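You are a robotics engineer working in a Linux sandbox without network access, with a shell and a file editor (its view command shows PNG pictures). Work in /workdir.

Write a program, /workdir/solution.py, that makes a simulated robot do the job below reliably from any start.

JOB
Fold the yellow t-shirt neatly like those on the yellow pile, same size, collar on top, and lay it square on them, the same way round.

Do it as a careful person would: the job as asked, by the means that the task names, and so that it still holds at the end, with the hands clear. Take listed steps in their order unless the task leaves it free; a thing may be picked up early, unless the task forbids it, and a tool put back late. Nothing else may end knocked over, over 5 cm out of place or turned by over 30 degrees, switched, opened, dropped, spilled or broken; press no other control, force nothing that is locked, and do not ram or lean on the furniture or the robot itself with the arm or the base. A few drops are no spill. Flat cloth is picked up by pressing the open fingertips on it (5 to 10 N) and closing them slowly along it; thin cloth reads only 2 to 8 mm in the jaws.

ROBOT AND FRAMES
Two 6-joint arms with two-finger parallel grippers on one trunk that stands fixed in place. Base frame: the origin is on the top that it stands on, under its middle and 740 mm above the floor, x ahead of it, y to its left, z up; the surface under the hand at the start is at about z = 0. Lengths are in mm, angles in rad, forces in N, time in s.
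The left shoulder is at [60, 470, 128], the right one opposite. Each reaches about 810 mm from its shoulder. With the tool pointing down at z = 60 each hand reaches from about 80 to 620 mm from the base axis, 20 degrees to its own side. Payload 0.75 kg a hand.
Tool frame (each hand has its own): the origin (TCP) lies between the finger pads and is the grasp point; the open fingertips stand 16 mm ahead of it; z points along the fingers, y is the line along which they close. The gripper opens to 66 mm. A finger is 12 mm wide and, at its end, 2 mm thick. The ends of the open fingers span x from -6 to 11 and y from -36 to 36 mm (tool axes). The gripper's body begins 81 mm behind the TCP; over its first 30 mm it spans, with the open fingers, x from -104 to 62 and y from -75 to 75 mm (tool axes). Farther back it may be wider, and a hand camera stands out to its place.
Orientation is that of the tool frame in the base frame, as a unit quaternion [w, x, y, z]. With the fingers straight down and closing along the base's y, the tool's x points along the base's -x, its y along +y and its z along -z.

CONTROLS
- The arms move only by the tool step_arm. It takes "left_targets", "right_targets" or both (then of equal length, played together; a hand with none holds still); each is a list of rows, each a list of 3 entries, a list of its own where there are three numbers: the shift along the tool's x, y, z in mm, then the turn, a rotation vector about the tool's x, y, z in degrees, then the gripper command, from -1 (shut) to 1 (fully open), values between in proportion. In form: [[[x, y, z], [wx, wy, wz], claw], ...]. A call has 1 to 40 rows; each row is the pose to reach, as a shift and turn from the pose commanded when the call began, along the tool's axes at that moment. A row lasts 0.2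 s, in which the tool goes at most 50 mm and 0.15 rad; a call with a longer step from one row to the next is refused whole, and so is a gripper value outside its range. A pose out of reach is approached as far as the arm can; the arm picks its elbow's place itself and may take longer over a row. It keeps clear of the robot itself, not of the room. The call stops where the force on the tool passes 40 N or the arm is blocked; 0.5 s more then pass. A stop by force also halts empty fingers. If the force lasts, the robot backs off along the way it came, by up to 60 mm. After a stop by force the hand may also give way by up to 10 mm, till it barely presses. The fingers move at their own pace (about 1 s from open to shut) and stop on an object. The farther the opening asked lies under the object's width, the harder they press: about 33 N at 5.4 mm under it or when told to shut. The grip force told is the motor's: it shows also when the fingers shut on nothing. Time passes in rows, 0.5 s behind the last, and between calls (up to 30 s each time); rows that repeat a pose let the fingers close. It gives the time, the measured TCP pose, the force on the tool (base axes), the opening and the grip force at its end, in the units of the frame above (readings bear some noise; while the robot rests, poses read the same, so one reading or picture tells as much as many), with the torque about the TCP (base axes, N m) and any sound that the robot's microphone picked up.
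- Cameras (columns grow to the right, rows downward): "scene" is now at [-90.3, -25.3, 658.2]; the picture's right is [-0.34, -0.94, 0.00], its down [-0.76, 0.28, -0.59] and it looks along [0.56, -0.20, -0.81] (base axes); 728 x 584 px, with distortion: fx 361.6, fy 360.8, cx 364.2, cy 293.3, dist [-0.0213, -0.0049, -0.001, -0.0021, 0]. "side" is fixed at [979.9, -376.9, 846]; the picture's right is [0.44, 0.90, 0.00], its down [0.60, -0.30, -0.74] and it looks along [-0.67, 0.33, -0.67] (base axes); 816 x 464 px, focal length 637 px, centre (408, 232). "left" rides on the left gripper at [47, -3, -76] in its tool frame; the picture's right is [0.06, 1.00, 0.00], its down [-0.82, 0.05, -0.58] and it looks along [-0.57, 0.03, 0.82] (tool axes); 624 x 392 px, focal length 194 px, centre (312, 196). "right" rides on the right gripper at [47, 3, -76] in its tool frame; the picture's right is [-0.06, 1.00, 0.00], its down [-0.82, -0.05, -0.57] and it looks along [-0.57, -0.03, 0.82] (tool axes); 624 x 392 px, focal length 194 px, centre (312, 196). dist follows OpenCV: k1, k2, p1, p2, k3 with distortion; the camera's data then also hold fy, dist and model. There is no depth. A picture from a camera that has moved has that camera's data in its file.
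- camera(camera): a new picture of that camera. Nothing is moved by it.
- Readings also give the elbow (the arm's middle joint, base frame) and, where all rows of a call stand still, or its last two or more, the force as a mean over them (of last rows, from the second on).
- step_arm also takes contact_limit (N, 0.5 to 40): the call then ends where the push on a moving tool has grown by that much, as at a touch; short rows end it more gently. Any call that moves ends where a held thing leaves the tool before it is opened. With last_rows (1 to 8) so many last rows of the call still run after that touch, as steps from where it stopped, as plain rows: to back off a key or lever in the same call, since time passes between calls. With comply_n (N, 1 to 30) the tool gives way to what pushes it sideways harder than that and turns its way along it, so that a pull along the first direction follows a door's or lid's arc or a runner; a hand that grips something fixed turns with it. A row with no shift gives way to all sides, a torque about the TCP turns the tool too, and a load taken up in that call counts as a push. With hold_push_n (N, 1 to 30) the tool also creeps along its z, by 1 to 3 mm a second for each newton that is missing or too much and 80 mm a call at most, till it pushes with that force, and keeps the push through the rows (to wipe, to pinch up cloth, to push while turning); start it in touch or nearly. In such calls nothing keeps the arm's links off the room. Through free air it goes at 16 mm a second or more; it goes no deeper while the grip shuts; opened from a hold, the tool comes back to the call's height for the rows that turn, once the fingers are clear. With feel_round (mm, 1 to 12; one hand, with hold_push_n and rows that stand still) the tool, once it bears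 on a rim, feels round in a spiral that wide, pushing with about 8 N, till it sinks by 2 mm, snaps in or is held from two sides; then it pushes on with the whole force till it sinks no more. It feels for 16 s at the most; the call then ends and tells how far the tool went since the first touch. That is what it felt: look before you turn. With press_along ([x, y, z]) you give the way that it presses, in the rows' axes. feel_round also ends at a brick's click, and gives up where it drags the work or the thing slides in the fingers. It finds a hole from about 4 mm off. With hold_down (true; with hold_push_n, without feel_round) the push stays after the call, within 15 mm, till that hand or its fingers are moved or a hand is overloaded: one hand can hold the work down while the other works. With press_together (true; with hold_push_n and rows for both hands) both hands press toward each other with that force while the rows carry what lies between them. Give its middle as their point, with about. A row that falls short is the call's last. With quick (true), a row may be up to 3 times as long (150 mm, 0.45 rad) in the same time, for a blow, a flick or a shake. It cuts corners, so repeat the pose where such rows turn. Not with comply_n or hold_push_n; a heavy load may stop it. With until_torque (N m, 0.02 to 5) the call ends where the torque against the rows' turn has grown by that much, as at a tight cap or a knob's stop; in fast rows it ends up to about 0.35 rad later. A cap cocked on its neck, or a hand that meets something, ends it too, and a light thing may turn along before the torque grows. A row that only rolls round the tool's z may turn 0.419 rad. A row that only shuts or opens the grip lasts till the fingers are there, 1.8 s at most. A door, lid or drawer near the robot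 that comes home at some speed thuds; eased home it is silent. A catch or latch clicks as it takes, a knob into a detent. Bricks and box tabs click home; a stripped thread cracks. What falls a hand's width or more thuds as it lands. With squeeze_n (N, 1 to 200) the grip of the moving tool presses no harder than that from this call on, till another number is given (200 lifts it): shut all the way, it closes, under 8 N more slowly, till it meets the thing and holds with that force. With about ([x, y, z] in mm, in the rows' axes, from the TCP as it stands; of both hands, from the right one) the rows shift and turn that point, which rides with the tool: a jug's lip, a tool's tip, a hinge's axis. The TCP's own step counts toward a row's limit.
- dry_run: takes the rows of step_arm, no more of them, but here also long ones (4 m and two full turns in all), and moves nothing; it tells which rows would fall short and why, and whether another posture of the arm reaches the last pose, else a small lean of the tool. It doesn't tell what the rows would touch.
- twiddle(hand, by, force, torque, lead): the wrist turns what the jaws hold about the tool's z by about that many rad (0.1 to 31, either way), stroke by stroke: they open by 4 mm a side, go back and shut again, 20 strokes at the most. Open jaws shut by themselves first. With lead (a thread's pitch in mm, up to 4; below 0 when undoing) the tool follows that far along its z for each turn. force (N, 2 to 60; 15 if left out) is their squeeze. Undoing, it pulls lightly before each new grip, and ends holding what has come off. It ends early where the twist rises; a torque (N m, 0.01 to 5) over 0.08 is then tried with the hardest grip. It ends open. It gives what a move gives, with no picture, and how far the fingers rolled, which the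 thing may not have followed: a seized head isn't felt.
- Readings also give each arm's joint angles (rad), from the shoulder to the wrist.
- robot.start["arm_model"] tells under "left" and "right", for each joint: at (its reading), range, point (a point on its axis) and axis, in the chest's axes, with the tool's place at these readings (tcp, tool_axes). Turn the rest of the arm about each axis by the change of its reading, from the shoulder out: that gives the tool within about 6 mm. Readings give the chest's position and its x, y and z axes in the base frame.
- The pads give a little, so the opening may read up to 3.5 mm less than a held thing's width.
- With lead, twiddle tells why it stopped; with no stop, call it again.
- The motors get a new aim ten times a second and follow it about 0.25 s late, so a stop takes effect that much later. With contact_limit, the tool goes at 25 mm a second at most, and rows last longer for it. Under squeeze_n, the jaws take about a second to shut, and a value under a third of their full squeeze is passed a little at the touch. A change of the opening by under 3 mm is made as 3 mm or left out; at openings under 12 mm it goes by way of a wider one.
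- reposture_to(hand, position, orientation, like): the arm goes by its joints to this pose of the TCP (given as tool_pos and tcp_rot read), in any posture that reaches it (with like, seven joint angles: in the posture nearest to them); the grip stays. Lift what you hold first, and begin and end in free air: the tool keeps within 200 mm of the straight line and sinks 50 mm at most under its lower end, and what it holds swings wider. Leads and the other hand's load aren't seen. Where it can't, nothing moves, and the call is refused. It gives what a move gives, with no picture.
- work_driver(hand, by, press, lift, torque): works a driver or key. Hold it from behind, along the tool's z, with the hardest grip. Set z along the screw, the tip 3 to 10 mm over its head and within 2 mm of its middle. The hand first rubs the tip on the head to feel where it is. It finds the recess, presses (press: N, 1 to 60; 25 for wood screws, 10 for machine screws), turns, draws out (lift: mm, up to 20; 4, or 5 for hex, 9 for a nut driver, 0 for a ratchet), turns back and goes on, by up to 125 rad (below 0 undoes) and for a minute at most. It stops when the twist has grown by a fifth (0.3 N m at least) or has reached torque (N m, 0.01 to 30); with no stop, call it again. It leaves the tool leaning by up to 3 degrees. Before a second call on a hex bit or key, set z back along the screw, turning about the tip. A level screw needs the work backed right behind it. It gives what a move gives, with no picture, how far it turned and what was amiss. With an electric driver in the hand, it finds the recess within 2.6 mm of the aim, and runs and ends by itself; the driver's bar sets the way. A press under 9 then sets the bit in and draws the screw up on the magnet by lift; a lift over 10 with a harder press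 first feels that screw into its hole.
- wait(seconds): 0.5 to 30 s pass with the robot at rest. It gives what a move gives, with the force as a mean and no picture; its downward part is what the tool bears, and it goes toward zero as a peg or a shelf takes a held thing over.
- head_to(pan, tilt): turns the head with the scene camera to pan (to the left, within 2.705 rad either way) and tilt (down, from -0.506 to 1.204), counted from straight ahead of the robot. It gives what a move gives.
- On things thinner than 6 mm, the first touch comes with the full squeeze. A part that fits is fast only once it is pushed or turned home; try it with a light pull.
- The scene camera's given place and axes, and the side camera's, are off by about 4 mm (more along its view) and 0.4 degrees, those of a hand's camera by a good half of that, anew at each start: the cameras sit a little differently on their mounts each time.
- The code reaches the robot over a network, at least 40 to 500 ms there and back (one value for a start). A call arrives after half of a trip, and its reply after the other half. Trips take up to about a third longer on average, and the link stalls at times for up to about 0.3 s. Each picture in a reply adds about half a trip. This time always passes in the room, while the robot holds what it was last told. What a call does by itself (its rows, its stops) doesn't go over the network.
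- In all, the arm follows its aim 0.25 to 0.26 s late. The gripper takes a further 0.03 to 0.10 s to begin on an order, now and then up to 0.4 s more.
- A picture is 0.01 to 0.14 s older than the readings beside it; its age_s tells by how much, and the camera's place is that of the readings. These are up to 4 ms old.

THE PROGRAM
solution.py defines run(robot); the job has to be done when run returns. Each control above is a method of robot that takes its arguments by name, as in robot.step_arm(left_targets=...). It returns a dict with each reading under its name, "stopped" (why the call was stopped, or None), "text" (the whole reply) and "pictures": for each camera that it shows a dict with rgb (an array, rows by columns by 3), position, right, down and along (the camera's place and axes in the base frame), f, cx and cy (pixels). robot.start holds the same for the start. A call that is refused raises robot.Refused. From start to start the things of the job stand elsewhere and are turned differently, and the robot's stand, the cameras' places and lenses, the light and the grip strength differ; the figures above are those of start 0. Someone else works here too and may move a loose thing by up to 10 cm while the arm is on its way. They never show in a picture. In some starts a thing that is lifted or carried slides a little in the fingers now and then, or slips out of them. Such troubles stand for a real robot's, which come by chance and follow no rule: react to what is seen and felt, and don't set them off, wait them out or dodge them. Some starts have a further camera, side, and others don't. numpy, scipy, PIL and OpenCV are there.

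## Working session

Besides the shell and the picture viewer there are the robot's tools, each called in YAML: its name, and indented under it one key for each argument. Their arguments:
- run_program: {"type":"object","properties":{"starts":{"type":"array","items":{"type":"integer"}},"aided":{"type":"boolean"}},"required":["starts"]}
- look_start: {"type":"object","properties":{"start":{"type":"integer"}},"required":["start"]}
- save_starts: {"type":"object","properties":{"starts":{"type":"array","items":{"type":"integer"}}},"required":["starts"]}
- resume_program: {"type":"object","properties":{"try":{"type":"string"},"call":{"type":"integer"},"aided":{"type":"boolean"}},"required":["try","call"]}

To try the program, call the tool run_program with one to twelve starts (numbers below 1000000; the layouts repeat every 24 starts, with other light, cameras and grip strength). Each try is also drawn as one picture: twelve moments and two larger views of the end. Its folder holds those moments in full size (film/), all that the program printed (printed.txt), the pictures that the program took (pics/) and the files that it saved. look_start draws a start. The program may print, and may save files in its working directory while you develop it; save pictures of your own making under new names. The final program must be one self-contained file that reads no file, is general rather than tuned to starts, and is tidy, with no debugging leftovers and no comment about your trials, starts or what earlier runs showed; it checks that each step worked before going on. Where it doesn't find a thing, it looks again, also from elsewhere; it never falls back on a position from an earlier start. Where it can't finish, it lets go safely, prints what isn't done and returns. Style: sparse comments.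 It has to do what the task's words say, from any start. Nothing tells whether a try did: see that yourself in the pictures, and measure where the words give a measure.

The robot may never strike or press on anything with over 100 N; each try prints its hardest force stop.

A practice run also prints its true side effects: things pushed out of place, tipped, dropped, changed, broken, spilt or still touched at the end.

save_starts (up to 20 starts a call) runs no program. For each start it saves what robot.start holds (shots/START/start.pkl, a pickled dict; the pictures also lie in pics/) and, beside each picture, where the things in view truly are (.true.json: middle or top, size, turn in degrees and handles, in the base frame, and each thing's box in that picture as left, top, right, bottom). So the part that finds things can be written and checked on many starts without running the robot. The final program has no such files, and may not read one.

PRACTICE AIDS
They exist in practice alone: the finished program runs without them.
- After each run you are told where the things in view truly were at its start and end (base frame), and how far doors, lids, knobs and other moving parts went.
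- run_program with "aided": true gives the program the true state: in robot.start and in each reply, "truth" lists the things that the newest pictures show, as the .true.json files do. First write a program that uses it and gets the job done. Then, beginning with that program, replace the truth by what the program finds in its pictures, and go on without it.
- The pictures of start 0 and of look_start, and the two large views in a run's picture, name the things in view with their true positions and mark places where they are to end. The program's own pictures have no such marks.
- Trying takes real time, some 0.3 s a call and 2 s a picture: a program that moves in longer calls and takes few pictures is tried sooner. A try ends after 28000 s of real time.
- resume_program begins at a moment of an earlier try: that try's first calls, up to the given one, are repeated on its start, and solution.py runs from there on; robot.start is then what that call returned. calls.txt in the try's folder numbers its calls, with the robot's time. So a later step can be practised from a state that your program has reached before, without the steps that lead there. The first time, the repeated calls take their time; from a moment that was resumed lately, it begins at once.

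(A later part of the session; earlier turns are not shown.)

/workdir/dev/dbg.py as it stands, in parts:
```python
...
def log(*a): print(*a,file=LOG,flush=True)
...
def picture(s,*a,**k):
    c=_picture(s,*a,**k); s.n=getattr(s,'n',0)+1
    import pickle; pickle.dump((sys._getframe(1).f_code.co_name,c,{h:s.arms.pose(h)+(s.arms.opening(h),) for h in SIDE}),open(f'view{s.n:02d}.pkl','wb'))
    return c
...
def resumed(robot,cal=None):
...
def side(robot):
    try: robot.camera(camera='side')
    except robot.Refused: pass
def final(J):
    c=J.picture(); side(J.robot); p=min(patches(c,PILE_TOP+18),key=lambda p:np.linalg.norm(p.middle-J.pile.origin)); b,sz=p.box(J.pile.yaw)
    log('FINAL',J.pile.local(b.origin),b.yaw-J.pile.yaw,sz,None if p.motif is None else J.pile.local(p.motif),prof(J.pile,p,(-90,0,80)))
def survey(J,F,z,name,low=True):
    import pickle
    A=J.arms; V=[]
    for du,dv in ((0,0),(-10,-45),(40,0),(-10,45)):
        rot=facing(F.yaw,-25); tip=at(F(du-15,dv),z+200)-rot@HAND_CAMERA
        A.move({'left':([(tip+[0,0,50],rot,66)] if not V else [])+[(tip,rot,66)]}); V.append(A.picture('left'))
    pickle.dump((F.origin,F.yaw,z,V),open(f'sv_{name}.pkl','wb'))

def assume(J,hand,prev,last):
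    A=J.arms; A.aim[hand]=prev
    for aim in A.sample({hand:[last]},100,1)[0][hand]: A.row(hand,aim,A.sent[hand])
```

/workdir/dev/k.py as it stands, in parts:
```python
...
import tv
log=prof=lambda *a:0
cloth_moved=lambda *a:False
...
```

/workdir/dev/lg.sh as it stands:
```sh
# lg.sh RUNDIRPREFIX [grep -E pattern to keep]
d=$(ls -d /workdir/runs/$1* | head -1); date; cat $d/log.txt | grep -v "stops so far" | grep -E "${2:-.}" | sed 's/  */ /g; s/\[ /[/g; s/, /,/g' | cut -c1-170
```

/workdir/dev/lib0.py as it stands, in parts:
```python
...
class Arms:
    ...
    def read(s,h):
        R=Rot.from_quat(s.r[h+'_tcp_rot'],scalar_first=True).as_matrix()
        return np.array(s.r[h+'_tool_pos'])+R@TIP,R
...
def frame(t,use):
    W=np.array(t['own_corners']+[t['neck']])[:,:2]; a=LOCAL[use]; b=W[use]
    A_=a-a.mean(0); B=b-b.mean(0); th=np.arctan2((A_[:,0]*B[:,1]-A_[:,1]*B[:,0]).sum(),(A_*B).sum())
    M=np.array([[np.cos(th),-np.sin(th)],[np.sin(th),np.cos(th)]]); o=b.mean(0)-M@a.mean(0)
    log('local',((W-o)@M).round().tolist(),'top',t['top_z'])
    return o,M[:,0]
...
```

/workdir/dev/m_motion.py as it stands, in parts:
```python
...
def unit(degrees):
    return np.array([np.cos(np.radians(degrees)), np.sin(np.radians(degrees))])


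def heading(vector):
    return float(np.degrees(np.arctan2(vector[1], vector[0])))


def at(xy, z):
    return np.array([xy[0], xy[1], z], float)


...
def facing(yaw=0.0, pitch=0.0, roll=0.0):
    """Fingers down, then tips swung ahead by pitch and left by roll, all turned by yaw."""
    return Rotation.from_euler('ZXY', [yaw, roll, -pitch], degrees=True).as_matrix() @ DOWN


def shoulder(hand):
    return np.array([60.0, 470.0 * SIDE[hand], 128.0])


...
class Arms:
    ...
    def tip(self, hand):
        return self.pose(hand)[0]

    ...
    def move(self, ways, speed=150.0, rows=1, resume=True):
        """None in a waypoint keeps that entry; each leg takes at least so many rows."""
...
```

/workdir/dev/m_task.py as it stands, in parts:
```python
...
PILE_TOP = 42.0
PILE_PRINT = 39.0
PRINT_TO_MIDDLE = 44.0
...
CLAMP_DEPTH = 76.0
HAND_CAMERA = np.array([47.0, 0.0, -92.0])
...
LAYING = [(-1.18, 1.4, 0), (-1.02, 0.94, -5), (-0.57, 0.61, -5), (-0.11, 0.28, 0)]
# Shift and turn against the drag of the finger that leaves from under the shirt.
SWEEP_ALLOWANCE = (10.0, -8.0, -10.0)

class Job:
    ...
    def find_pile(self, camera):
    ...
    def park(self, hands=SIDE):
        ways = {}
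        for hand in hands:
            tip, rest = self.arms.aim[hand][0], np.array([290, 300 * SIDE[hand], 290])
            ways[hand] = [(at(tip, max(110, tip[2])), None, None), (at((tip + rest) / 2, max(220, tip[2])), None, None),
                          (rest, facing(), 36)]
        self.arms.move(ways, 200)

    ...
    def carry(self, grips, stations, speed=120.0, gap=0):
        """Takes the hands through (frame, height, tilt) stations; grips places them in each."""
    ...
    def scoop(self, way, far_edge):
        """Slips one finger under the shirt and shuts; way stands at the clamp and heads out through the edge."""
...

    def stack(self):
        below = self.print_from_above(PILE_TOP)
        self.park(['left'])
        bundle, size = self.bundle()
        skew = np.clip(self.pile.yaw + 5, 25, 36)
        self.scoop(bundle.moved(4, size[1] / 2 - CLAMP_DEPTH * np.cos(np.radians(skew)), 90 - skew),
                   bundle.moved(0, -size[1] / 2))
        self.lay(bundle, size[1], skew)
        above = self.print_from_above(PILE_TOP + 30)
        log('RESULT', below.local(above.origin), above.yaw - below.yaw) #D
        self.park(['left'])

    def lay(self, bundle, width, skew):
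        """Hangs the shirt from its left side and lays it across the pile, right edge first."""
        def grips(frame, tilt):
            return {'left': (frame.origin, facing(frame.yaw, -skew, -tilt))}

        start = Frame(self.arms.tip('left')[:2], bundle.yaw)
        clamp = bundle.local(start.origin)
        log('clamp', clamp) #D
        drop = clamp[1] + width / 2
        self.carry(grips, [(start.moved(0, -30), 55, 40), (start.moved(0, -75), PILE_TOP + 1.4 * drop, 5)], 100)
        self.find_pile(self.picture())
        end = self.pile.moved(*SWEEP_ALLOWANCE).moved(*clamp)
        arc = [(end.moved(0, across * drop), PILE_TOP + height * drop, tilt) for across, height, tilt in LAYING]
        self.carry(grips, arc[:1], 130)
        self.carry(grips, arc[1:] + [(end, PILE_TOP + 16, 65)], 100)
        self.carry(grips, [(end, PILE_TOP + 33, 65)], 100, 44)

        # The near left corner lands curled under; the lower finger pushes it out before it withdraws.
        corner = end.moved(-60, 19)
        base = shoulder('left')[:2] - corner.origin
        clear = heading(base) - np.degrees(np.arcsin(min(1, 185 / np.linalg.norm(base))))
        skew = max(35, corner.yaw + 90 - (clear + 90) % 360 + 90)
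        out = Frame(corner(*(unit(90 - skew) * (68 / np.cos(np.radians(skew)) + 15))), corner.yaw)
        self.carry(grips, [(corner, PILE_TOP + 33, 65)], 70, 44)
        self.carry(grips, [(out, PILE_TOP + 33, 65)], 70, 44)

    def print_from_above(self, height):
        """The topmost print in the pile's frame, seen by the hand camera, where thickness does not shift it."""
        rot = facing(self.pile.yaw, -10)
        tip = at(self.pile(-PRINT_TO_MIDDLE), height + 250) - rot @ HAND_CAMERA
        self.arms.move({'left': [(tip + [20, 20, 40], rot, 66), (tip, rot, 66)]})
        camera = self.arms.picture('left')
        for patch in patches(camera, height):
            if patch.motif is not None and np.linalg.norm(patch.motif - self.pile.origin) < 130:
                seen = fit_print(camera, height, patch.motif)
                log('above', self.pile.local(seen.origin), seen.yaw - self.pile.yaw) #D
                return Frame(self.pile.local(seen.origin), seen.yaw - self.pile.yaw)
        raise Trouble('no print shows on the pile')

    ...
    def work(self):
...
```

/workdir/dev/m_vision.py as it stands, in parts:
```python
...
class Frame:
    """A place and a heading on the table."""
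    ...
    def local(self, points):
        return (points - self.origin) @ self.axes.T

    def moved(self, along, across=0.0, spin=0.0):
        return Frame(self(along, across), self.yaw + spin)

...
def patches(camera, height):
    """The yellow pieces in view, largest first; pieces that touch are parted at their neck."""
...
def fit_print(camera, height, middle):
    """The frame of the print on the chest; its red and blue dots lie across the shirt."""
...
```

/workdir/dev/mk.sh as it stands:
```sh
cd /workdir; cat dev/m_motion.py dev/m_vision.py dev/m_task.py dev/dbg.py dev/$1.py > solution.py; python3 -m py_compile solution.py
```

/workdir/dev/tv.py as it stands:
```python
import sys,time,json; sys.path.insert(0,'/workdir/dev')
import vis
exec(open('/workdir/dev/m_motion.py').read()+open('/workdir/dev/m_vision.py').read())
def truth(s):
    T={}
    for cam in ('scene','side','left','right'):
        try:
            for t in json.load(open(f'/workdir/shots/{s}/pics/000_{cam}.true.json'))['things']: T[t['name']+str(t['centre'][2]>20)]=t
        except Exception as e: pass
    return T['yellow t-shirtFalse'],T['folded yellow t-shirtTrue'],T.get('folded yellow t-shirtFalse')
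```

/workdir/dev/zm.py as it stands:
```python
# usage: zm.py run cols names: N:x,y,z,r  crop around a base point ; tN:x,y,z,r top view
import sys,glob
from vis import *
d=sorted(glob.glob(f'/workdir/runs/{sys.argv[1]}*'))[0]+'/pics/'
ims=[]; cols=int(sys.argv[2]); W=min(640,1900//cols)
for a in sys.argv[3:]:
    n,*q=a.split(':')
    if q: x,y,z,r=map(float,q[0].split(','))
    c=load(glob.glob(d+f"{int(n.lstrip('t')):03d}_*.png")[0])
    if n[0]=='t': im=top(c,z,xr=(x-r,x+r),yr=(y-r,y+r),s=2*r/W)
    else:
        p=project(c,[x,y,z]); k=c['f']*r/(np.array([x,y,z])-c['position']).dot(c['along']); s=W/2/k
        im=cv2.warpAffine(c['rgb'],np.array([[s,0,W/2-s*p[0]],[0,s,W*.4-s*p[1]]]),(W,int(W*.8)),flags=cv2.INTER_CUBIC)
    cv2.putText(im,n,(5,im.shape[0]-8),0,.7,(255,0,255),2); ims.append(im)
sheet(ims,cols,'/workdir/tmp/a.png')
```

View /workdir/tmp/a.png

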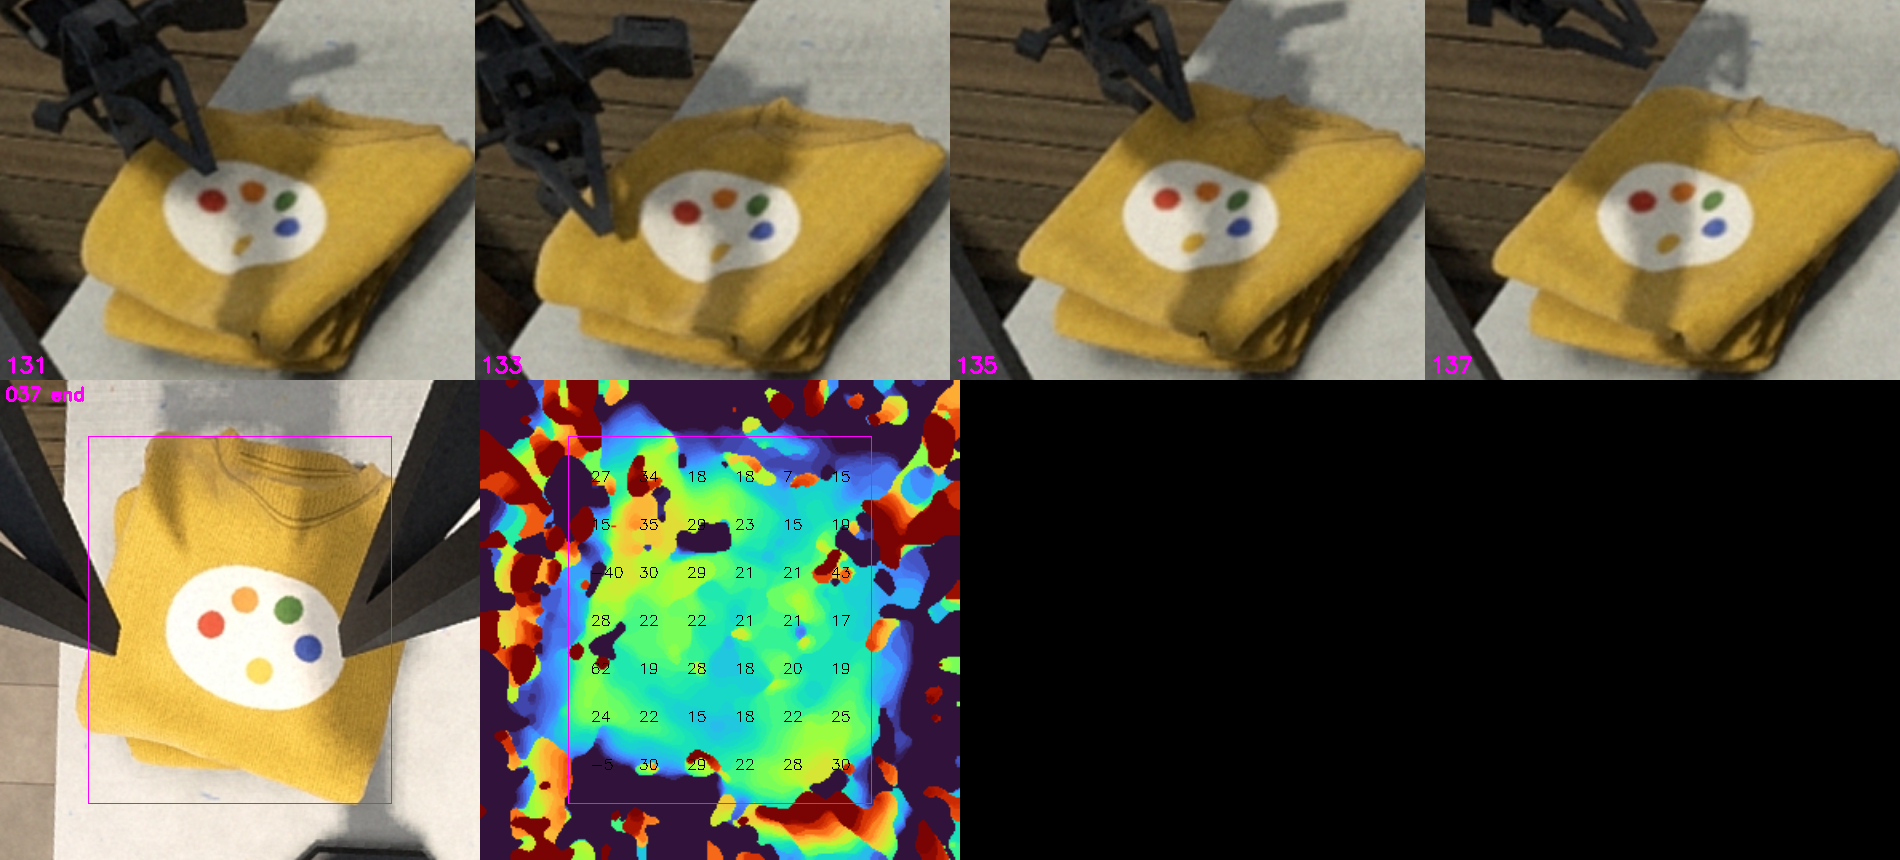

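```bash
cd /workdir/dev && python3 - <<'E'
s=open('m_task.py').read()
def rep(a,b):
    global s
    assert s.count(a)==1,(s.count(a),a)
    s=s.replace(a,b)
rep("SWEEP_ALLOWANCE = (10.0, -8.0, -10.0)","SWEEP_ALLOWANCE = (0.0, 0.0, 2.0)")
a=s.index("    def stack(self):"); b=s.index("    def print_from_above")
s=s[:a]+'''    def stack(self):
        below = self.print_from_above(PILE_PRINT)
        self.park(['left'])
        bundle, size = self.bundle()
        skew = np.clip(self.pile.yaw + 5, 25, 36)
        inward = CLAMP_DEPTH * unit(skew)
        self.scoop(bundle.moved(13 - inward[1] / 2, size[1] / 2 - inward[0], 90 - skew), bundle.moved(0, -size[1] / 2))
        self.smooth(self.lay(bundle, size[1], skew))
        above = self.print_from_above(PILE_PRINT + 24)
        log('RESULT', below.local(above.origin), above.yaw - below.yaw) #D
        self.park(['left'])

    def lay(self, bundle, width, skew):
        """Hangs the shirt from its left side and lays it across the pile, right edge first."""
        def grips(frame, tilt):
            return {'left': (frame.origin, facing(frame.yaw, -skew, -tilt))}

        start = Frame(self.arms.tip('left')[:2], bundle.yaw)
        clamp = bundle.local(start.origin)
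        log('clamp', clamp) #D
        drop = clamp[1] + width / 2
        self.carry(grips, [(start.moved(0, -30), 55, 40), (start.moved(0, -75), PILE_TOP + 1.4 * drop, 5)], 100)
        self.find_pile(self.picture())
        end = self.pile.moved(*SWEEP_ALLOWANCE).moved(*clamp)
        arc = [(end.moved(0, across * drop), PILE_TOP + height * drop, tilt) for across, height, tilt in LAYING]
        self.carry(grips, arc[:1], 130)
        self.carry(grips, arc[1:] + [(end, PILE_TOP + 16, 67)], 100)
        self.carry(grips, [(end, PILE_TOP + 32, 70)], 100, 44)
        return end

    def smooth(self, clamp):
        """The left corners land curled under; the lower finger pushes both out and leaves past the collar."""
        for along, across in (-62, 19), (50, 15), (128, 92):
            spot = clamp(along, across)
            base = shoulder('left')[:2] - spot
            clear = (heading(base) - np.degrees(np.arcsin(min(1, 185 / np.linalg.norm(base)))) + 90) % 360 - 90
            skew = max(35, clamp.yaw + 90 - clear)
            self.arms.move({'left': [(at(spot, PILE_TOP + 32), facing(clamp.yaw, -skew, -70), None)]}, 70)
            peek(self) #D
        self.arms.move({'left': [(at(clamp(110, 92), 170), facing(clamp.yaw, -15, -35), None)]})

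'''+s[b:]
rep("tip = at(self.pile(-PRINT_TO_MIDDLE), height + 250) - rot @ HAND_CAMERA","tip = at(self.pile(-30), 360) - rot @ HAND_CAMERA")
rep("rot = facing(self.pile.yaw, -10)\n","rot = facing(self.pile.yaw, -14)\n")
open('m_task.py','w').write(s)
s=open('dbg.py').read()
s+='''
def peek(J):
    c=J.picture(); side(J.robot)
    for p in patches(c,63):
        if p.motif is not None and np.linalg.norm(p.motif-J.pile.origin)<130:
            f=fit_print(c,63,p.motif); log('peek',J.pile.local(f.origin),round(f.yaw-J.pile.yaw,1))
'''
open('dbg.py','w').write(s)
E
sed -i 's/^log=prof=/log=peek=prof=/' k.py
cat > full.py <<'E'
def run(robot):
    J=Job(robot); CAMS.update(park=['side'],lay=['side','scene']); J.work()
    try: final(J); survey(J,J.pile,75,'end')
    except Exception as e: log('nofinal',e)
E
python3 k.py 0; python3 k.py 1 2 5 10 | grep -E "start|smooth|above|lay"
```

```text
start 0
start 1
start 2
start 3
start 4
start 5
start 6
start 7
start 8
start 9
start 10
start 11
start 2
    ('print_from_above', 'left') 15 [-46. -18.  76. -33.  87. -71. 320.] [  7.  -1. 116.  -3. 110. -10. 478.  12.   0.]
    ('lay', 'left') 48 [-63.  -3.  39. -80.  34. -71. 157.] [  1.  64. 150. -24.  96.  63. 571.  18.   0.]
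    ('smooth', 'left') 28 [-11. -15. 120. -75.  77.   2. 170.] [ 28.  29. 148. -36.  93.  62. 303.  10.   0.]
start 5
    ('print_from_above', 'left') 16 [-42. -20.  77. -32.  90. -70. 317.] [ 14.  -2. 117.  -2. 111.  -7. 475.  12.   0.]
    ('lay', 'left') 48 [-61.  -2.  39. -73.  42. -70. 162.] [  9.  64. 149. -25.  97.  63. 571.  17.   0.]
    ('smooth', 'left') 28 [ -8. -16. 120. -68.  80.   5. 176.] [ 34.  30. 146. -35.  94.  62. 301.  10.   0.]
start 10
    ('print_from_above', 'left') 22 [-30.  -3.  43. -21. 105. -31. 471.] [ 40.  40.  78.   5. 119.  30. 564.   9.   0.]
    ('lay', 'left') 56 [-55.  17.  39. -87.  43. -71. 411.] [ 42.  56.  94.   6. 119.  53. 570.  18.   0.]
    ('smooth', 'left') 27 [ 39.  44.  39. -45. 107.  31. 473.] [ 48.  64.  77. -18. 119.  63. 571.   4.   0.]
```

```bash
cd /workdir/dev && bash mk.sh full
```

```text
(no output)
```

run_program:
  starts: [5,6,10]
  aided: true

```text
start 5: the program ran to its end; ended at 198 s after 128 calls; force stops 0; side effects: tee pile was pushed out of place; picture: runs/038_start5/film.png
truly, at the start (base frame, mm): yellow t-shirt middle [394.0, -66.0, 2.0], its own corners (two of the hem, then the upper outer ends) [[133.0, 50.0, 2.0], [202.0, -276.0, 2.0], [558.0, -289.0, 3.0], [453.0, 203.0, 3.0]], the middle of its top edge [593.0, -24.0, 2.0], 100% lying open; folded yellow t-shirt middle [222.0, 267.0, 31.0], turned -64.0 degrees; folded yellow t-shirt middle [235.0, 262.0, 10.0], turned -67.0 degrees; wooden chest middle [324.0, -455.0, 39.0], turned -90.0 degrees; wooden foot middle [239.0, -510.0, 17.0], turned -90.0 degrees
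truly, at the end (base frame, mm): yellow t-shirt middle [240.0, 293.0, 57.0], its own corners (two of the hem, then the upper outer ends) [[312.0, 298.0, 43.0], [317.0, 280.0, 46.0], [269.0, 337.0, 55.0], [240.0, 250.0, 43.0]], the middle of its top edge [357.0, 313.0, 43.0], 26% lying open; folded yellow t-shirt middle [241.0, 297.0, 31.0], turned -74.0 degrees; folded yellow t-shirt middle [276.0, 316.0, 10.0], turned -76.0 degrees; wooden chest middle [324.0, -455.0, 39.0], turned -90.0 degrees; wooden foot middle [239.0, -510.0, 17.0], turned -90.0 degrees; wooden pelvis middle [325.0, -560.0, 27.0], turned -90.0 degrees; wooden foot middle [239.0, -570.0, 17.0], turned -90.0 degrees
The shirt lies folded on the pile.

start 6: the program ran to its end; ended at 198 s after 134 calls; force stops 0; side effects: none; picture: runs/038_start6/film.png
truly, at the start (base frame, mm): yellow t-shirt middle [464.0, -102.0, 2.0], its own corners (two of the hem, then the upper outer ends) [[243.0, 77.0, 2.0], [224.0, -255.0, 2.0], [566.0, -359.0, 3.0], [595.0, 140.0, 4.0]], the middle of its top edge [666.0, -111.0, 2.0], 100% lying open; folded yellow t-shirt middle [248.0, 255.0, 31.0], turned -109.0 degrees; folded yellow t-shirt middle [254.0, 246.0, 10.0], turned -112.0 degrees; wooden chest middle [324.0, -455.0, 39.0], turned -90.0 degrees; wooden foot middle [239.0, -510.0, 17.0], turned -90.0 degrees; wooden pelvis middle [325.0, -560.0, 27.0], turned -90.0 degrees; wooden foot middle [239.0, -570.0, 17.0], turned -90.0 degrees
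truly, at the end (base frame, mm): yellow t-shirt middle [254.0, 256.0, 55.0], its own corners (two of the hem, then the upper outer ends) [[318.0, 268.0, 43.0], [319.0, 210.0, 44.0], [307.0, 265.0, 69.0], [257.0, 238.0, 43.0]], the middle of its top edge [356.0, 209.0, 41.0], 28% lying open; folded yellow t-shirt middle [248.0, 255.0, 31.0], turned -109.0 degrees; folded yellow t-shirt middle [254.0, 246.0, 10.0], turned -112.0 degrees; wooden chest middle [324.0, -455.0, 39.0], turned -90.0 degrees; wooden foot middle [239.0, -510.0, 17.0], turned -90.0 degrees; wooden pelvis middle [325.0, -560.0, 27.0], turned -90.0 degrees; wooden foot middle [239.0, -570.0, 17.0], turned -90.0 degrees
The shirt lies folded on the pile.

start 10: the program ran to its end; ended at 191 s after 131 calls; force stops 0; side effects: none; picture: runs/038_start10/film.png
truly, at the start (base frame, mm): yellow t-shirt middle [385.0, 123.0, 2.0], its own corners (two of the hem, then the upper outer ends) [[116.0, 217.0, 2.0], [210.0, -102.0, 2.0], [566.0, -87.0, 3.0], [424.0, 397.0, 3.0]], the middle of its top edge [580.0, 180.0, 2.0], 100% lying open; wooden chest middle [274.0, -255.0, 39.0], turned -90.0 degrees; folded yellow t-shirt middle [374.0, 592.0, 31.0], turned -86.0 degrees; folded yellow t-shirt middle [388.0, 588.0, 10.0], turned -88.0 degrees; wooden foot middle [189.0, -310.0, 17.0], turned -90.0 degrees; wooden pelvis middle [275.0, -360.0, 27.0], turned -90.0 degrees; wooden foot middle [189.0, -370.0, 17.0], turned -90.0 degrees
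truly, at the end (base frame, mm): yellow t-shirt middle [380.0, 588.0, 55.0], its own corners (two of the hem, then the upper outer ends) [[442.0, 618.0, 43.0], [464.0, 562.0, 44.0], [433.0, 620.0, 58.0], [378.0, 574.0, 43.0]], the middle of its top edge [496.0, 581.0, 34.0], 29% lying open; folded yellow t-shirt middle [374.0, 593.0, 31.0], turned -86.0 degrees; folded yellow t-shirt middle [388.0, 588.0, 10.0], turned -88.0 degrees; wooden chest middle [274.0, -255.0, 39.0], turned -90.0 degrees; wooden pelvis middle [275.0, -360.0, 27.0], turned -90.0 degrees; wooden foot middle [189.0, -310.0, 17.0], turned -90.0 degrees; wooden foot middle [189.0, -370.0, 17.0], turned -90.0 degrees; figure plinth middle [245.0, -490.0, 15.0], turned -90.0 degrees; leaflet middle [538.0, -530.0, 133.0], turned -90.0 degrees; wooden thigh middle [304.0, -615.0, 51.0], turned -90.0 degrees; wooden head middle [244.0, -615.0, 32.0], turned -90.0 degrees
The shirt lies folded on the pile.
```

```bash
cd /workdir/dev && for s in 5 6 10; do bash lg.sh 038_start$s "^(fold |bundle|seen|above|RESULT|table|clamp|peek|TROUBLE)"; done;  bash lg.sh 038_start5 | tail -32; python3 sv.py 038_start5 end 038_start6 end 038_start10 end
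```

```text
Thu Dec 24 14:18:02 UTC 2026
seen 6 {'left': array([0. ,-1.4,1.2,-0.5,-2.1,1.5]),'right': array([-0.9,1. ,-1.5,1.1,1.4,-1.2])} [4.8 5.9 0. ]
fold <[294.1 -134.6] 71.4> [80.3 0. ] ([(15,-162,166),(80,-212,215),(170,-198,189)],'u',[(-70,-1,224),(0,-2,221),(70,-1,230)])
fold <[294.2 -134.6] 71.4> [80.3 0. ] ([(15,-162,166),(80,-212,215),(170,-198,189)],'u',[(-70,-1,224),(0,-2,221),(70,-1,230)])
fold <[242.1 -117.4] 71.3> [80.1 -0. ] ([(15,-162,87),(80,-217,93),(170,-200,95)],'u',[(-70,-2,219),(0,0,218),(70,-2,224)])
fold <[242.2 -117.5] 71.3> [80.2 0. ] ([(15,-161,87),(80,-217,93),(170,-200,95)],'u',[(-70,-1,219),(0,0,218),(70,-2,225)])
fold <[242.5 -117.7] 71.4> [81. -0.] ([(15,-94,88),(80,-92,85),(170,-94,81)],'u',[(-70,0,221),(0,0,217),(70,1,223)])
bundle <[279.8 -14.4] 70.1> [219.5 177.3] [-28.9 2.2] ([(-90,-91,89),(0,-88,89),(80,-88,88)],'u',[(-70,-107,110),(0,-110,106),(70,-110,115)])
bundle <[312.9 -127.5] 18.2> [214.7 176.4] [-29.2 3.1] ([(-90,-85,92),(0,-88,88),(80,-90,83)],'u',[(-70,-109,108),(0,-104,102),(70,-108,110)])
above [-37.3 0.1] 0.2895660042025838
bundle <[313.1 -127.6] 17.7> [214.8 176.2] [-29.5 3. ] ([(-90,-85,91),(0,-87,87),(80,-90,85)],'u',[(-70,-109,109),(0,-104,102),(70,-109,109)])
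table 5.927353134397546
clamp [-11.9 20.2]
peek [19.2 23.5] -23.9
above [19.3 22.2] -19.1972837286752
RESULT [56.7 21.8] -19.486849732877783
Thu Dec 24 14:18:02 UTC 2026
seen 6 {'left': array([-0.5,1.1,-0.7,2.5,1.9,0.4]),'right': array([-0.7,-0.4,1.2,2.1,-1.6,4.8])} [-2.5 -10.2 0. ]
fold <[293.4 -150. ] 69.4> [80.9 -0. ] ([(15,-161,160),(80,-208,205),(170,-193,174)],'u',[(-70,-1,226),(0,-2,222),(70,-2,217)])
fold <[293.4 -150.1] 69.5> [80.9 -0. ] ([(15,-161,160),(80,-207,205),(170,-193,173)],'u',[(-70,-1,228),(0,-2,222),(70,-2,216)])
fold <[240.6 -129.9] 69.4> [80.5 0. ] ([(15,-168,112),(80,-212,98),(170,-202,90)],'u',[(-70,-1,224),(0,-1,220),(70,0,213)])
fold <[240.7 -129.9] 69.5> [80.4 -0. ] ([(15,-167,112),(80,-212,99),(170,-203,90)],'u',[(-70,-1,224),(0,-1,220),(70,0,213)])
fold <[241.3 -132.3] 71.1> [81.3 -0. ] ([(15,-95,95),(80,-92,97),(170,-100,90)],'u',[(-70,0,223),(0,0,216),(70,0,216)])
bundle <[275.5 -29.3] 70.3> [217.2 189.4] [-27.3 -0.8] ([(-90,-95,95),(0,-93,96),(80,-100,90)],'u',[(-70,-107,112),(0,-109,106),(70,-108,106)])
bundle <[310.6 -143.7] 16.3> [213.8 188.1] [-29.4 -1.6] ([(-90,-94,97),(0,-94,96),(80,-98,88)],'u',[(-70,-106,112),(0,-109,102),(70,-107,105)])
above [-44. -2.1] 0.28756036830960596
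bundle <[310.4 -144. ] 14.9> [214. 188.1] [-29. -2.3] ([(-90,-96,94),(0,-93,95),(80,-96,90)],'u',[(-70,-104,111),(0,-109,103),(70,-109,103)])
table -0.7572516823989872
clamp [-2.6 23.6]
peek [-12.9 -3.3] -10.9
peek [-11.2 -2.3] -11.1
above [-13.6 -8.5] -7.71069537358396
RESULT [30.3 -6.6] -7.998255741893566
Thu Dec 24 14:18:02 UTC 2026
seen 6 {'left': array([2.2,-0.4,0.2,-4. ,0.4,0.4]),'right': array([-1.2,-0.9,0.7,2.5,-0.1,-2. ])} [2.7 -4.2 0. ]
fold <[297.6 -60.6] 70.0> [79. 0.] ([(15,-170,166),(80,-216,198),(170,-192,199)],'u',[(-70,0,221),(0,-1,217),(70,-1,226)])
fold <[297.7 -60.6] 70.0> [79. -0.] ([(15,-170,166),(80,-216,198),(170,-192,199)],'u',[(-70,0,221),(0,-1,217),(70,-1,226)])
fold <[240.9 -42.1] 67.8> [80.6 0. ] ([(15,-171,96),(80,-218,92),(170,-198,96)],'u',[(-70,-2,220),(0,-1,219),(70,0,225)])
fold <[241.1 -42.2] 67.8> [80.7 0. ] ([(15,-171,96),(80,-218,93),(170,-200,97)],'u',[(-70,-2,220),(0,-1,219),(70,0,226)])
fold <[238.4 -40.4] 68.2> [80.1 -0. ] ([(15,-97,95),(80,-93,95),(170,-101,96)],'u',[(-70,1,217),(0,-1,216),(70,0,220)])
bundle <[277.1 60.3] 66.3> [217.3 192. ] [-28.1 -1.9] ([(-90,-99,93),(0,-94,97),(80,-98,99)],'u',[(-70,-106,109),(0,-109,107),(70,-111,114)])
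bundle <[312.9 -21.7] 18.4> [212.8 189.7] [-30. -1.6] ([(-90,-92,94),(0,-94,97),(80,-97,93)],'u',[(-70,-106,106),(0,-107,102),(70,-107,104)])
above [-48.2 -5.2] 0.1484792839246225
bundle <[312.9 -21.3] 18.9> [213.2 189.4] [-30.1 -1.7] ([(-90,-92,95),(0,-94,96),(80,-98,92)],'u',[(-70,-107,106),(0,-107,102),(70,-106,105)])
table 3.820210915618869
clamp [-7.3 21.8]
peek [-17.7 -3.2] 2.3
peek [-7.7 -5.1] -5.5
peek [-8.3 -5.9] -4.1
above [-17.7 -14.7] -8.064251859832973
RESULT [30.4 -9.5] -8.212731143757596
glide t150.3 w728 | l [294 -128 33] e[-1 0 3] F[-10 17 5] op 65.9 0 
 T [[384,-102,2],[395,-117,7],[320,-95,17],[333,-166,1],[414,-94,2],[306,-137,50]] 15.0
scoop t152.2 w747 | l [299 -107 19] e[-4 -6 8] F[8 -18 1] op 8.9 22 
 T [[379,-97,2],[395,-117,6],[325,-97,32],[333,-166,1],[410,-93,2],[306,-133,62]] 17.0
park t157.5 w784 | r [290 -300 290] e[-1 0 2] F[-7 -6 -8] op 37.7 0 
clamp [-11.9 20.2]
lay t161.1 w816 | l [318 -183 194] e[-1 -1 -4] F[8 -12 -3] op 8.9 22 
 T [[332,-134,115],[344,-122,109],[337,-151,182],[315,-199,102],[378,-102,116],[316,-184,226]] 154.0
pile <[219.7 270.6] 26.6> (<[209.7 260.4] 27.1>,array([210.4,177.8])) 144.0
lay t165.9 w858 | l [261 170 194] e[0 1 1] F[13 -11 2] op 8.9 22 
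 T [[304,236,144],[331,236,131],[296,193,199],[253,186,107],[370,240,159],[266,177,252]] 164.0
lay t171.5 w910 | l [200 283 58] e[1 -2 3] F[5 0 6] op 8.9 22 
 T [[287,286,43],[299,265,45],[234,310,60],[230,221,43],[326,314,49],[218,264,85]] 58.0
lay t173.5 w929 | l [200 283 74] e[1 -2 1] F[10 -1 -11] op 43.7 0 
 T [[287,286,42],[299,266,44],[234,312,58],[230,222,42],[324,313,44],[217,264,87]] 58.0
smooth t175.8 w950 | l [136 270 74] e[6 -3 6] F[-5 8 21] op 41.4 0 
 T [[260,250,39],[274,232,40],[206,279,53],[206,187,38],[299,279,40],[190,230,83]] 55.0
smooth t179.1 w981 | l [236 320 74] e[-2 -3 3] F[6 1 -8] op 43.3 0 
 T [[311,295,42],[316,277,45],[269,334,55],[240,247,42],[355,311,41],[240,290,87]] 57.0
smooth t182.1 w999 | l [268 425 74] e[1 -3 0] F[-9 -7 4] op 43.7 0 
 T [[312,298,43],[317,280,46],[269,337,55],[240,250,43],[357,313,43],[240,293,84]] 57.0
peek [19.2 23.5] -23.9
smooth t184.7 w1003 | l [252 416 170] e[-2 -1 -1] F[-1 1 -8] op 43.7 0 
print_from_above t187.3 w1006 | l [214 268 259] e[-1 2 2] F[11 -8 7] op 65.9 0 
above [19.3 22.2] -19.1972837286752
RESULT [56.7 21.8] -19.486849732877783
park t190.0 w1009 | l [290 300 290] e[-3 1 0] F[-7 6 -10] op 36.3 0 
FINAL [17.4 16.3] -15.0 [226.4 177.5] [21.4 23.9] ([(-90,-53,85),(0,-71,116),(80,-89,96)],'u',[(-70,-28,117),(0,-102,133),(70,-91,128)])
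survey t193.5 w1015 | l [210 266 172] e[-1 2 3] F[1 -1 7] op 65.9 0 
survey t194.9 w1017 | l [221 221 172] e[-2 3 2] F[-10 9 -5] op 65.9 0 
survey t196.6 w1019 | l [245 283 172] e[0 -1 1] F[13 -7 3] op 65.9 0 
survey t198.1 w1021 | l [181 301 172] e[0 0 1] F[11 -5 4] op 65.9 0 
```

View /workdir/tmp/b.png

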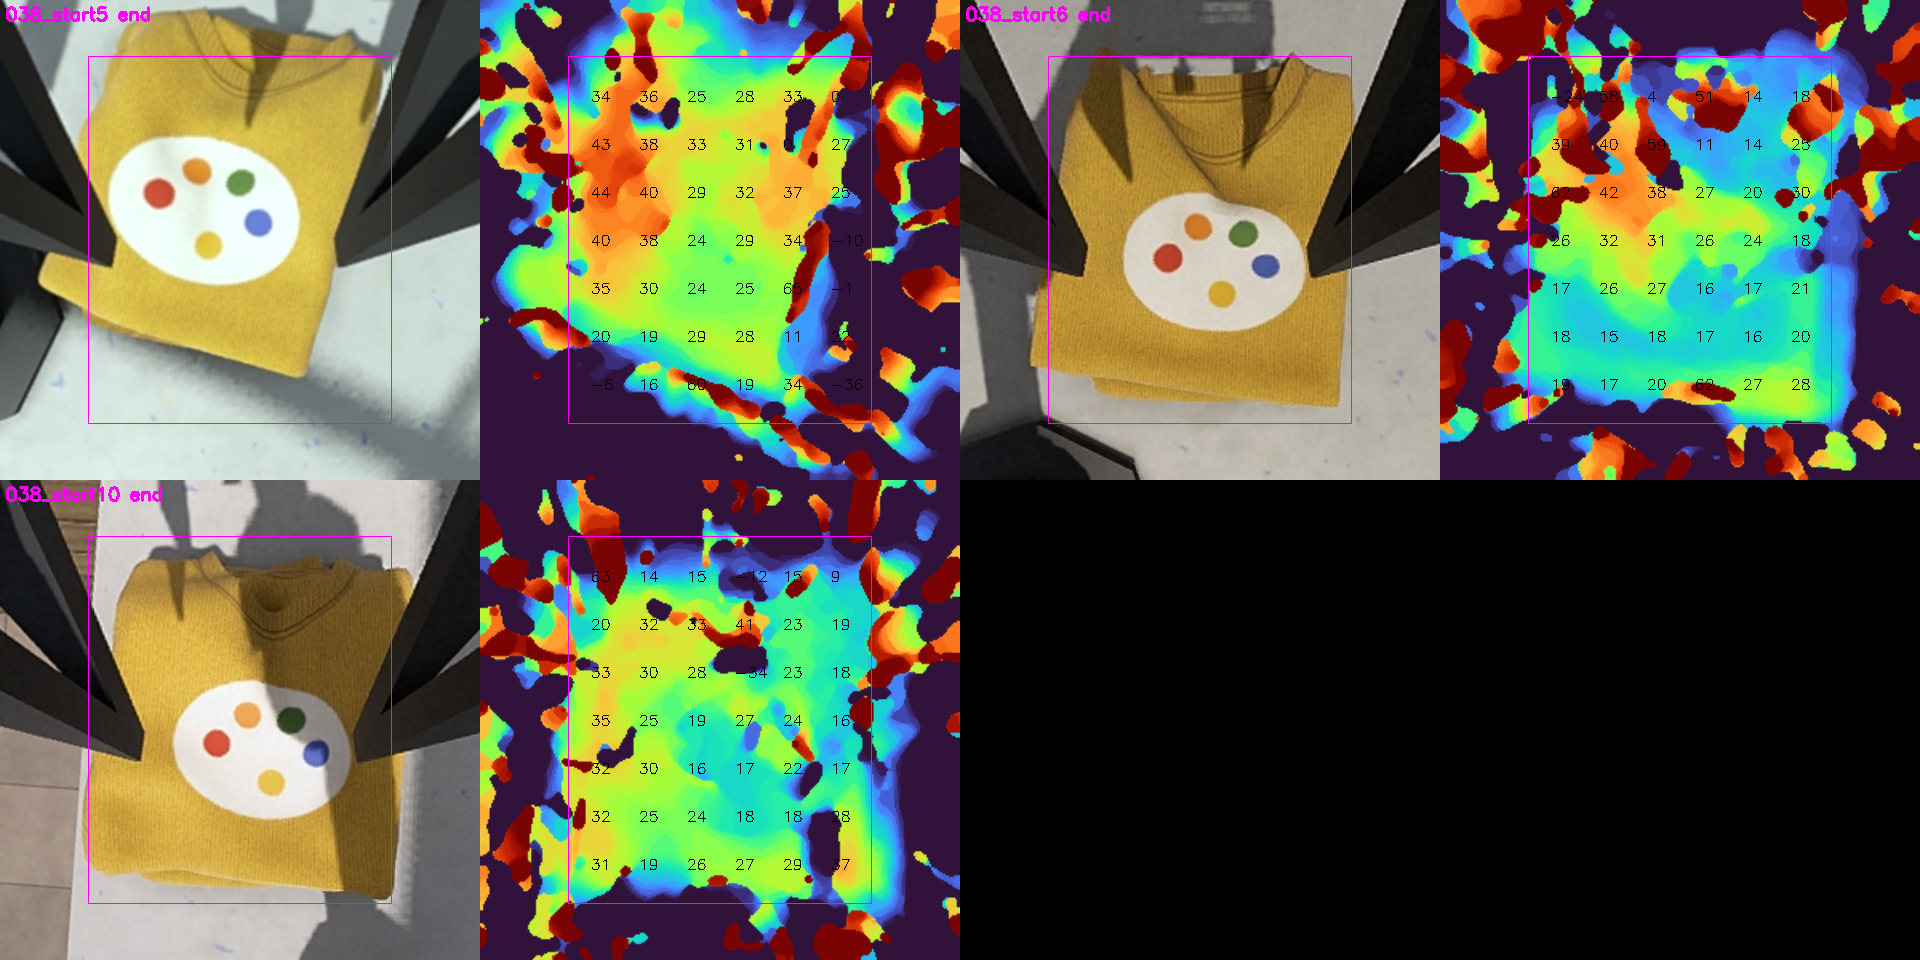

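```bash
cd /workdir/dev
cat > both.sh <<'E'
# both.sh RUN x,y,z,r : scene crops + stereo map
cd /workdir/dev; python3 sv.py $1 end; python3 zm.py $1 5 $(ls ../runs/$1*/pics | grep ${3:-scene}.png | tail -5 | cut -c1-3 | sed "s/$/:$2/"); python3 -c "
import cv2,numpy as np
a=cv2.imread('/workdir/tmp/a.png');b=cv2.imread('/workdir/tmp/b.png');w=max(a.shape[1],b.shape[1]);cv2.imwrite('/workdir/tmp/a.png',np.vstack([np.pad(i,((0,0),(0,w-i.shape[1]),(0,0))) for i in (a,b)]))"
E
cat > g2.py <<'E'
def run(robot):
    J=resumed(robot,([-1.4,0.6,-0.5,3.6,-0.4,-4.8],[0.5,0,0,-2.5,0.1,0.7],[-0.6,-5.8])); A=J.arms
    J.pile=F=Frame((341.9,576.8),2.1).moved(10,-8,-10); end=F.moved(-3.6,26.3); drop=122
    def P(u,v,h,tilt,gap,skew=25): return at(end(u,v),42+h),facing(end.yaw,-skew,-tilt),gap
    assume(J,'left',P(0,-.11*drop,.28*drop,0,0),P(0,0,16,65,0))
    for p,rows,pk in ((P(0,0,32,63,44),1,0),(P(-62,19,32,63,44,35),1,1),(P(76,28,32,63,44,30),1,1),(P(76,28,16,63,0,30),4,0),(P(76,48,16,63,0,24),3,1),(P(76,48,32,63,44,24),3,0),(P(115,115,32,63,44,30),1,1)):
        A.move({'left':[p]},70,rows)
        if pk: peek(J)
    survey(J,F,75,'end')
E
bash mk.sh g2; for s in 6 10; do bash lg.sh 038_start$s | grep -A22 "^clamp" | cut -c1-110; done
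```

```text
clamp [-2.6 23.6]
lay t163.7 w885 | l [321 -194 207] e[-1 0 1] F[16 -26 2] op 7.7 26 
 T [[348,-155,172],[355,-149,127],[349,-157,205],[343,-209,146],[390,-118,140],[318,-195,250]] 172.0
pile <[248. 254.4] -19.4> (<[234.2 247.1] -19.9>,array([202.8,185.3])) 126.0
lay t168.2 w932 | l [211 145 207] e[-1 -2 0] F[9 -13 1] op 7.4 25 
 T [[272,154,197],[300,141,145],[259,135,218],[231,148,142],[328,130,170],[216,149,277]] 179.0
lay t173.5 w979 | l [253 278 58] e[-2 -1 2] F[-5 0 4] op 7.2 24 
 T [[307,272,43],[319,208,44],[301,273,65],[256,229,43],[355,206,42],[246,254,97]] 58.0
lay t174.9 w994 | l [253 278 74] e[-3 -1 -1] F[-4 -1 -7] op 44.2 0 
smooth t177.1 w1011 | l [199 314 74] e[1 -3 0] F[10 -3 -10] op 44.4 0 
 T [[303,277,44],[318,212,45],[289,286,66],[252,240,43],[353,220,43],[237,259,90]] 57.0
smooth t180.1 w1033 | l [305 277 74] e[-1 0 2] F[-12 4 3] op 44.4 0 
 T [[316,269,43],[319,211,44],[305,265,69],[255,239,43],[356,210,42],[252,255,91]] 57.0
peek [-12.9 -3.3] -10.9
smooth t183.1 w1049 | l [402 327 74] e[0 -2 3] F[-17 -1 3] op 44.4 0 
 T [[318,268,43],[319,210,44],[307,265,69],[257,238,43],[356,209,41],[254,256,87]] 55.0
peek [-11.2 -2.3] -11.1
smooth t185.6 w1053 | l [385 333 170] e[-2 1 1] F[12 -1 -1] op 44.4 0 
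print_from_above t188.1 w1055 | l [242 257 259] e[-1 2 2] F[10 -9 8] op 66.0 0 
above [-13.6 -8.5] -7.71069537358396
RESULT [30.3 -6.6] -7.998255741893566
park t190.3 w1057 | l [290 300 290] e[-2 3 1] F[6 -4 1] op 36.5 0 
FINAL [-3.8 -6.8] -5.5 [220.1 211.3] [-10.2 -0.7] ([(-90,-107,91),(0,-114,101),(80,-104,87)],'u',[(-70,-117,11
clamp [-7.3 21.8]
lay t156.2 w863 | l [323 -74 205] e[-2 0 -8] F[2 -2 -5] op 7.6 27 
 T [[350,-28,155],[392,-31,135],[345,-38,194],[325,-73,129],[377,-5,140],[317,-73,250]] 160.0
lay t161.8 w908 | l [381 479 205] e[1 -1 0] F[-16 -2 -8] op 7.6 27 
 T [[437,519,176],[478,494,144],[434,495,212],[394,494,141],[481,517,161],[389,484,266]] 171.0
lay t166.9 w951 | l [366 616 58] e[2 -1 2] F[-14 -12 8] op 7.6 27 
 T [[428,633,43],[466,557,46],[424,626,55],[385,564,42],[490,592,45],[376,585,87]] 56.0
lay t168.5 w969 | l [366 616 74] e[3 -3 1] F[13 9 2] op 43.4 0 
smooth t170.4 w986 | l [302 628 74] e[3 -2 0] F[13 12 -5] op 44.4 0 
 T [[427,632,43],[463,562,45],[415,629,57],[374,574,43],[487,598,46],[368,586,90]] 57.0
peek [-17.7 -3.2] 2.3
smooth t173.2 w1008 | l [414 636 74] e[0 -1 1] F[-15 -11 1] op 44.4 0 
 T [[441,619,43],[464,562,44],[432,620,57],[377,574,43],[497,584,42],[380,587,83]] 56.0
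peek [-7.7 -5.1] -5.5
smooth t176.0 w1027 | l [483 721 74] e[-1 0 -1] F[-8 -8 -2] op 44.4 0 
 T [[442,618,43],[464,562,44],[433,620,58],[378,574,43],[496,581,34],[380,588,80]] 55.0
peek [-8.3 -5.9] -4.1
smooth t178.1 w1030 | l [465 719 170] e[2 1 0] F[8 9 0] op 44.4 0 
print_from_above t180.5 w1032 | l [369 594 259] e[0 0 1] F[15 5 8] op 66.0 0 
above [-17.7 -14.7] -8.064251859832973
RESULT [30.4 -9.5] -8.212731143757596
park t183.2 w1035 | l [290 300 290] e[-3 1 -1] F[-2 1 -7] op 35.6 0 
FINAL [-18.3 -11.6] -4.0 [225.4 237.5] [-5.9 -3.6] ([(-90,-124,93),(0,-133,109),(80,-121,95)],'u',[(-70,-138,9
```

resume_program:
  try: "035_start9"
  call: 102
  aided: true

```text
start 9: the program ran to its end; ended at 209 s after 23 calls; force stops 0; side effects: none; picture: runs/039_start9/film.png
truly, at the start (base frame, mm): yellow t-shirt middle [371.0, 128.0, 2.0], its own corners (two of the hem, then the upper outer ends) [[178.0, 337.0, 2.0], [111.0, 11.0, 2.0], [433.0, -142.0, 3.0], [534.0, 352.0, 3.0]], the middle of its top edge [570.0, 87.0, 2.0], 100% lying open; folded yellow t-shirt middle [344.0, 579.0, 31.0], turned -88.0 degrees; wooden chest middle [274.0, -255.0, 39.0], turned -90.0 degrees; folded yellow t-shirt middle [355.0, 572.0, 10.0], turned -91.0 degrees; wooden foot middle [189.0, -310.0, 17.0], turned -90.0 degrees; wooden pelvis middle [275.0, -360.0, 27.0], turned -90.0 degrees; wooden foot middle [189.0, -370.0, 17.0], turned -90.0 degrees
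truly, at the end (base frame, mm): yellow t-shirt middle [352.0, 574.0, 53.0], its own corners (two of the hem, then the upper outer ends) [[432.0, 589.0, 43.0], [418.0, 524.0, 43.0], [402.0, 597.0, 53.0], [354.0, 563.0, 43.0]], the middle of its top edge [464.0, 537.0, 33.0], 30% lying open; folded yellow t-shirt middle [344.0, 579.0, 31.0], turned -88.0 degrees; folded yellow t-shirt middle [355.0, 572.0, 10.0], turned -91.0 degrees; wooden chest middle [274.0, -255.0, 39.0], turned -90.0 degrees; wooden pelvis middle [275.0, -360.0, 27.0], turned -90.0 degrees; wooden foot middle [189.0, -310.0, 17.0], turned -90.0 degrees; wooden foot middle [189.0, -370.0, 17.0], turned -90.0 degrees; figure plinth middle [245.0, -490.0, 15.0], turned -90.0 degrees; leaflet middle [538.0, -530.0, 133.0], turned -90.0 degrees; wooden thigh middle [304.0, -615.0, 51.0], turned -90.0 degrees; wooden head middle [244.0, -615.0, 32.0], turned -90.0 degrees; wooden upper arm middle [177.0, -620.0, 13.0], turned -90.0 degrees
```

```bash
cd /workdir/dev && bash lg.sh 039_start9 "^(run|peek| +T)"; bash both.sh 039 344,579,70,170
```

```text
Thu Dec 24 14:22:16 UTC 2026
run t187.8 w52 | l [352 596 74] e[-3 2 -1] F[13 11 -5] op 44.1 0 
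 T [[413,599,43],[414,524,44],[384,591,67],[350,555,43],[452,545,43],[341,566,101]] 57.0
run t189.5 w62 | l [293 623 74] e[-1 0 -3] F[12 8 -6] op 44.1 0 
 T [[409,601,43],[412,527,44],[382,596,61],[347,557,43],[449,551,43],[333,567,94]] 57.0
peek [-31.1 -2. ] -1.6
run t193.1 w92 | l [431 613 74] e[-3 0 0] F[-15 -10 1] op 44.1 0 
 T [[428,588,43],[416,522,44],[398,589,57],[349,558,43],[462,529,38],[349,567,82]] 54.0
peek [-18.9 -1.3] -13.0
run t195.3 w111 | l [431 613 58] e[-3 0 0] F[-15 -9 2] op 4.6 22 
 T [[428,587,43],[416,521,44],[398,587,56],[349,558,43],[462,525,37],[349,566,79]] 53.0
run t196.6 w121 | l [434 633 58] e[-2 1 -1] F[-16 -14 2] op 4.6 22 
 T [[430,591,46],[418,524,43],[402,598,52],[354,563,43],[464,540,35],[352,575,81]] 53.0
peek [-14.8 8.2] -9.6
run t198.7 w139 | l [434 633 74] e[-4 2 -3] F[18 14 -4] op 43.9 0 
 T [[432,589,43],[418,524,43],[402,597,53],[354,563,43],[464,537,33],[352,574,80]] 53.0
run t200.6 w146 | l [482 694 74] e[-3 1 -2] F[8 6 -5] op 43.9 0 
peek [-15.9 6.1] -9.3
```

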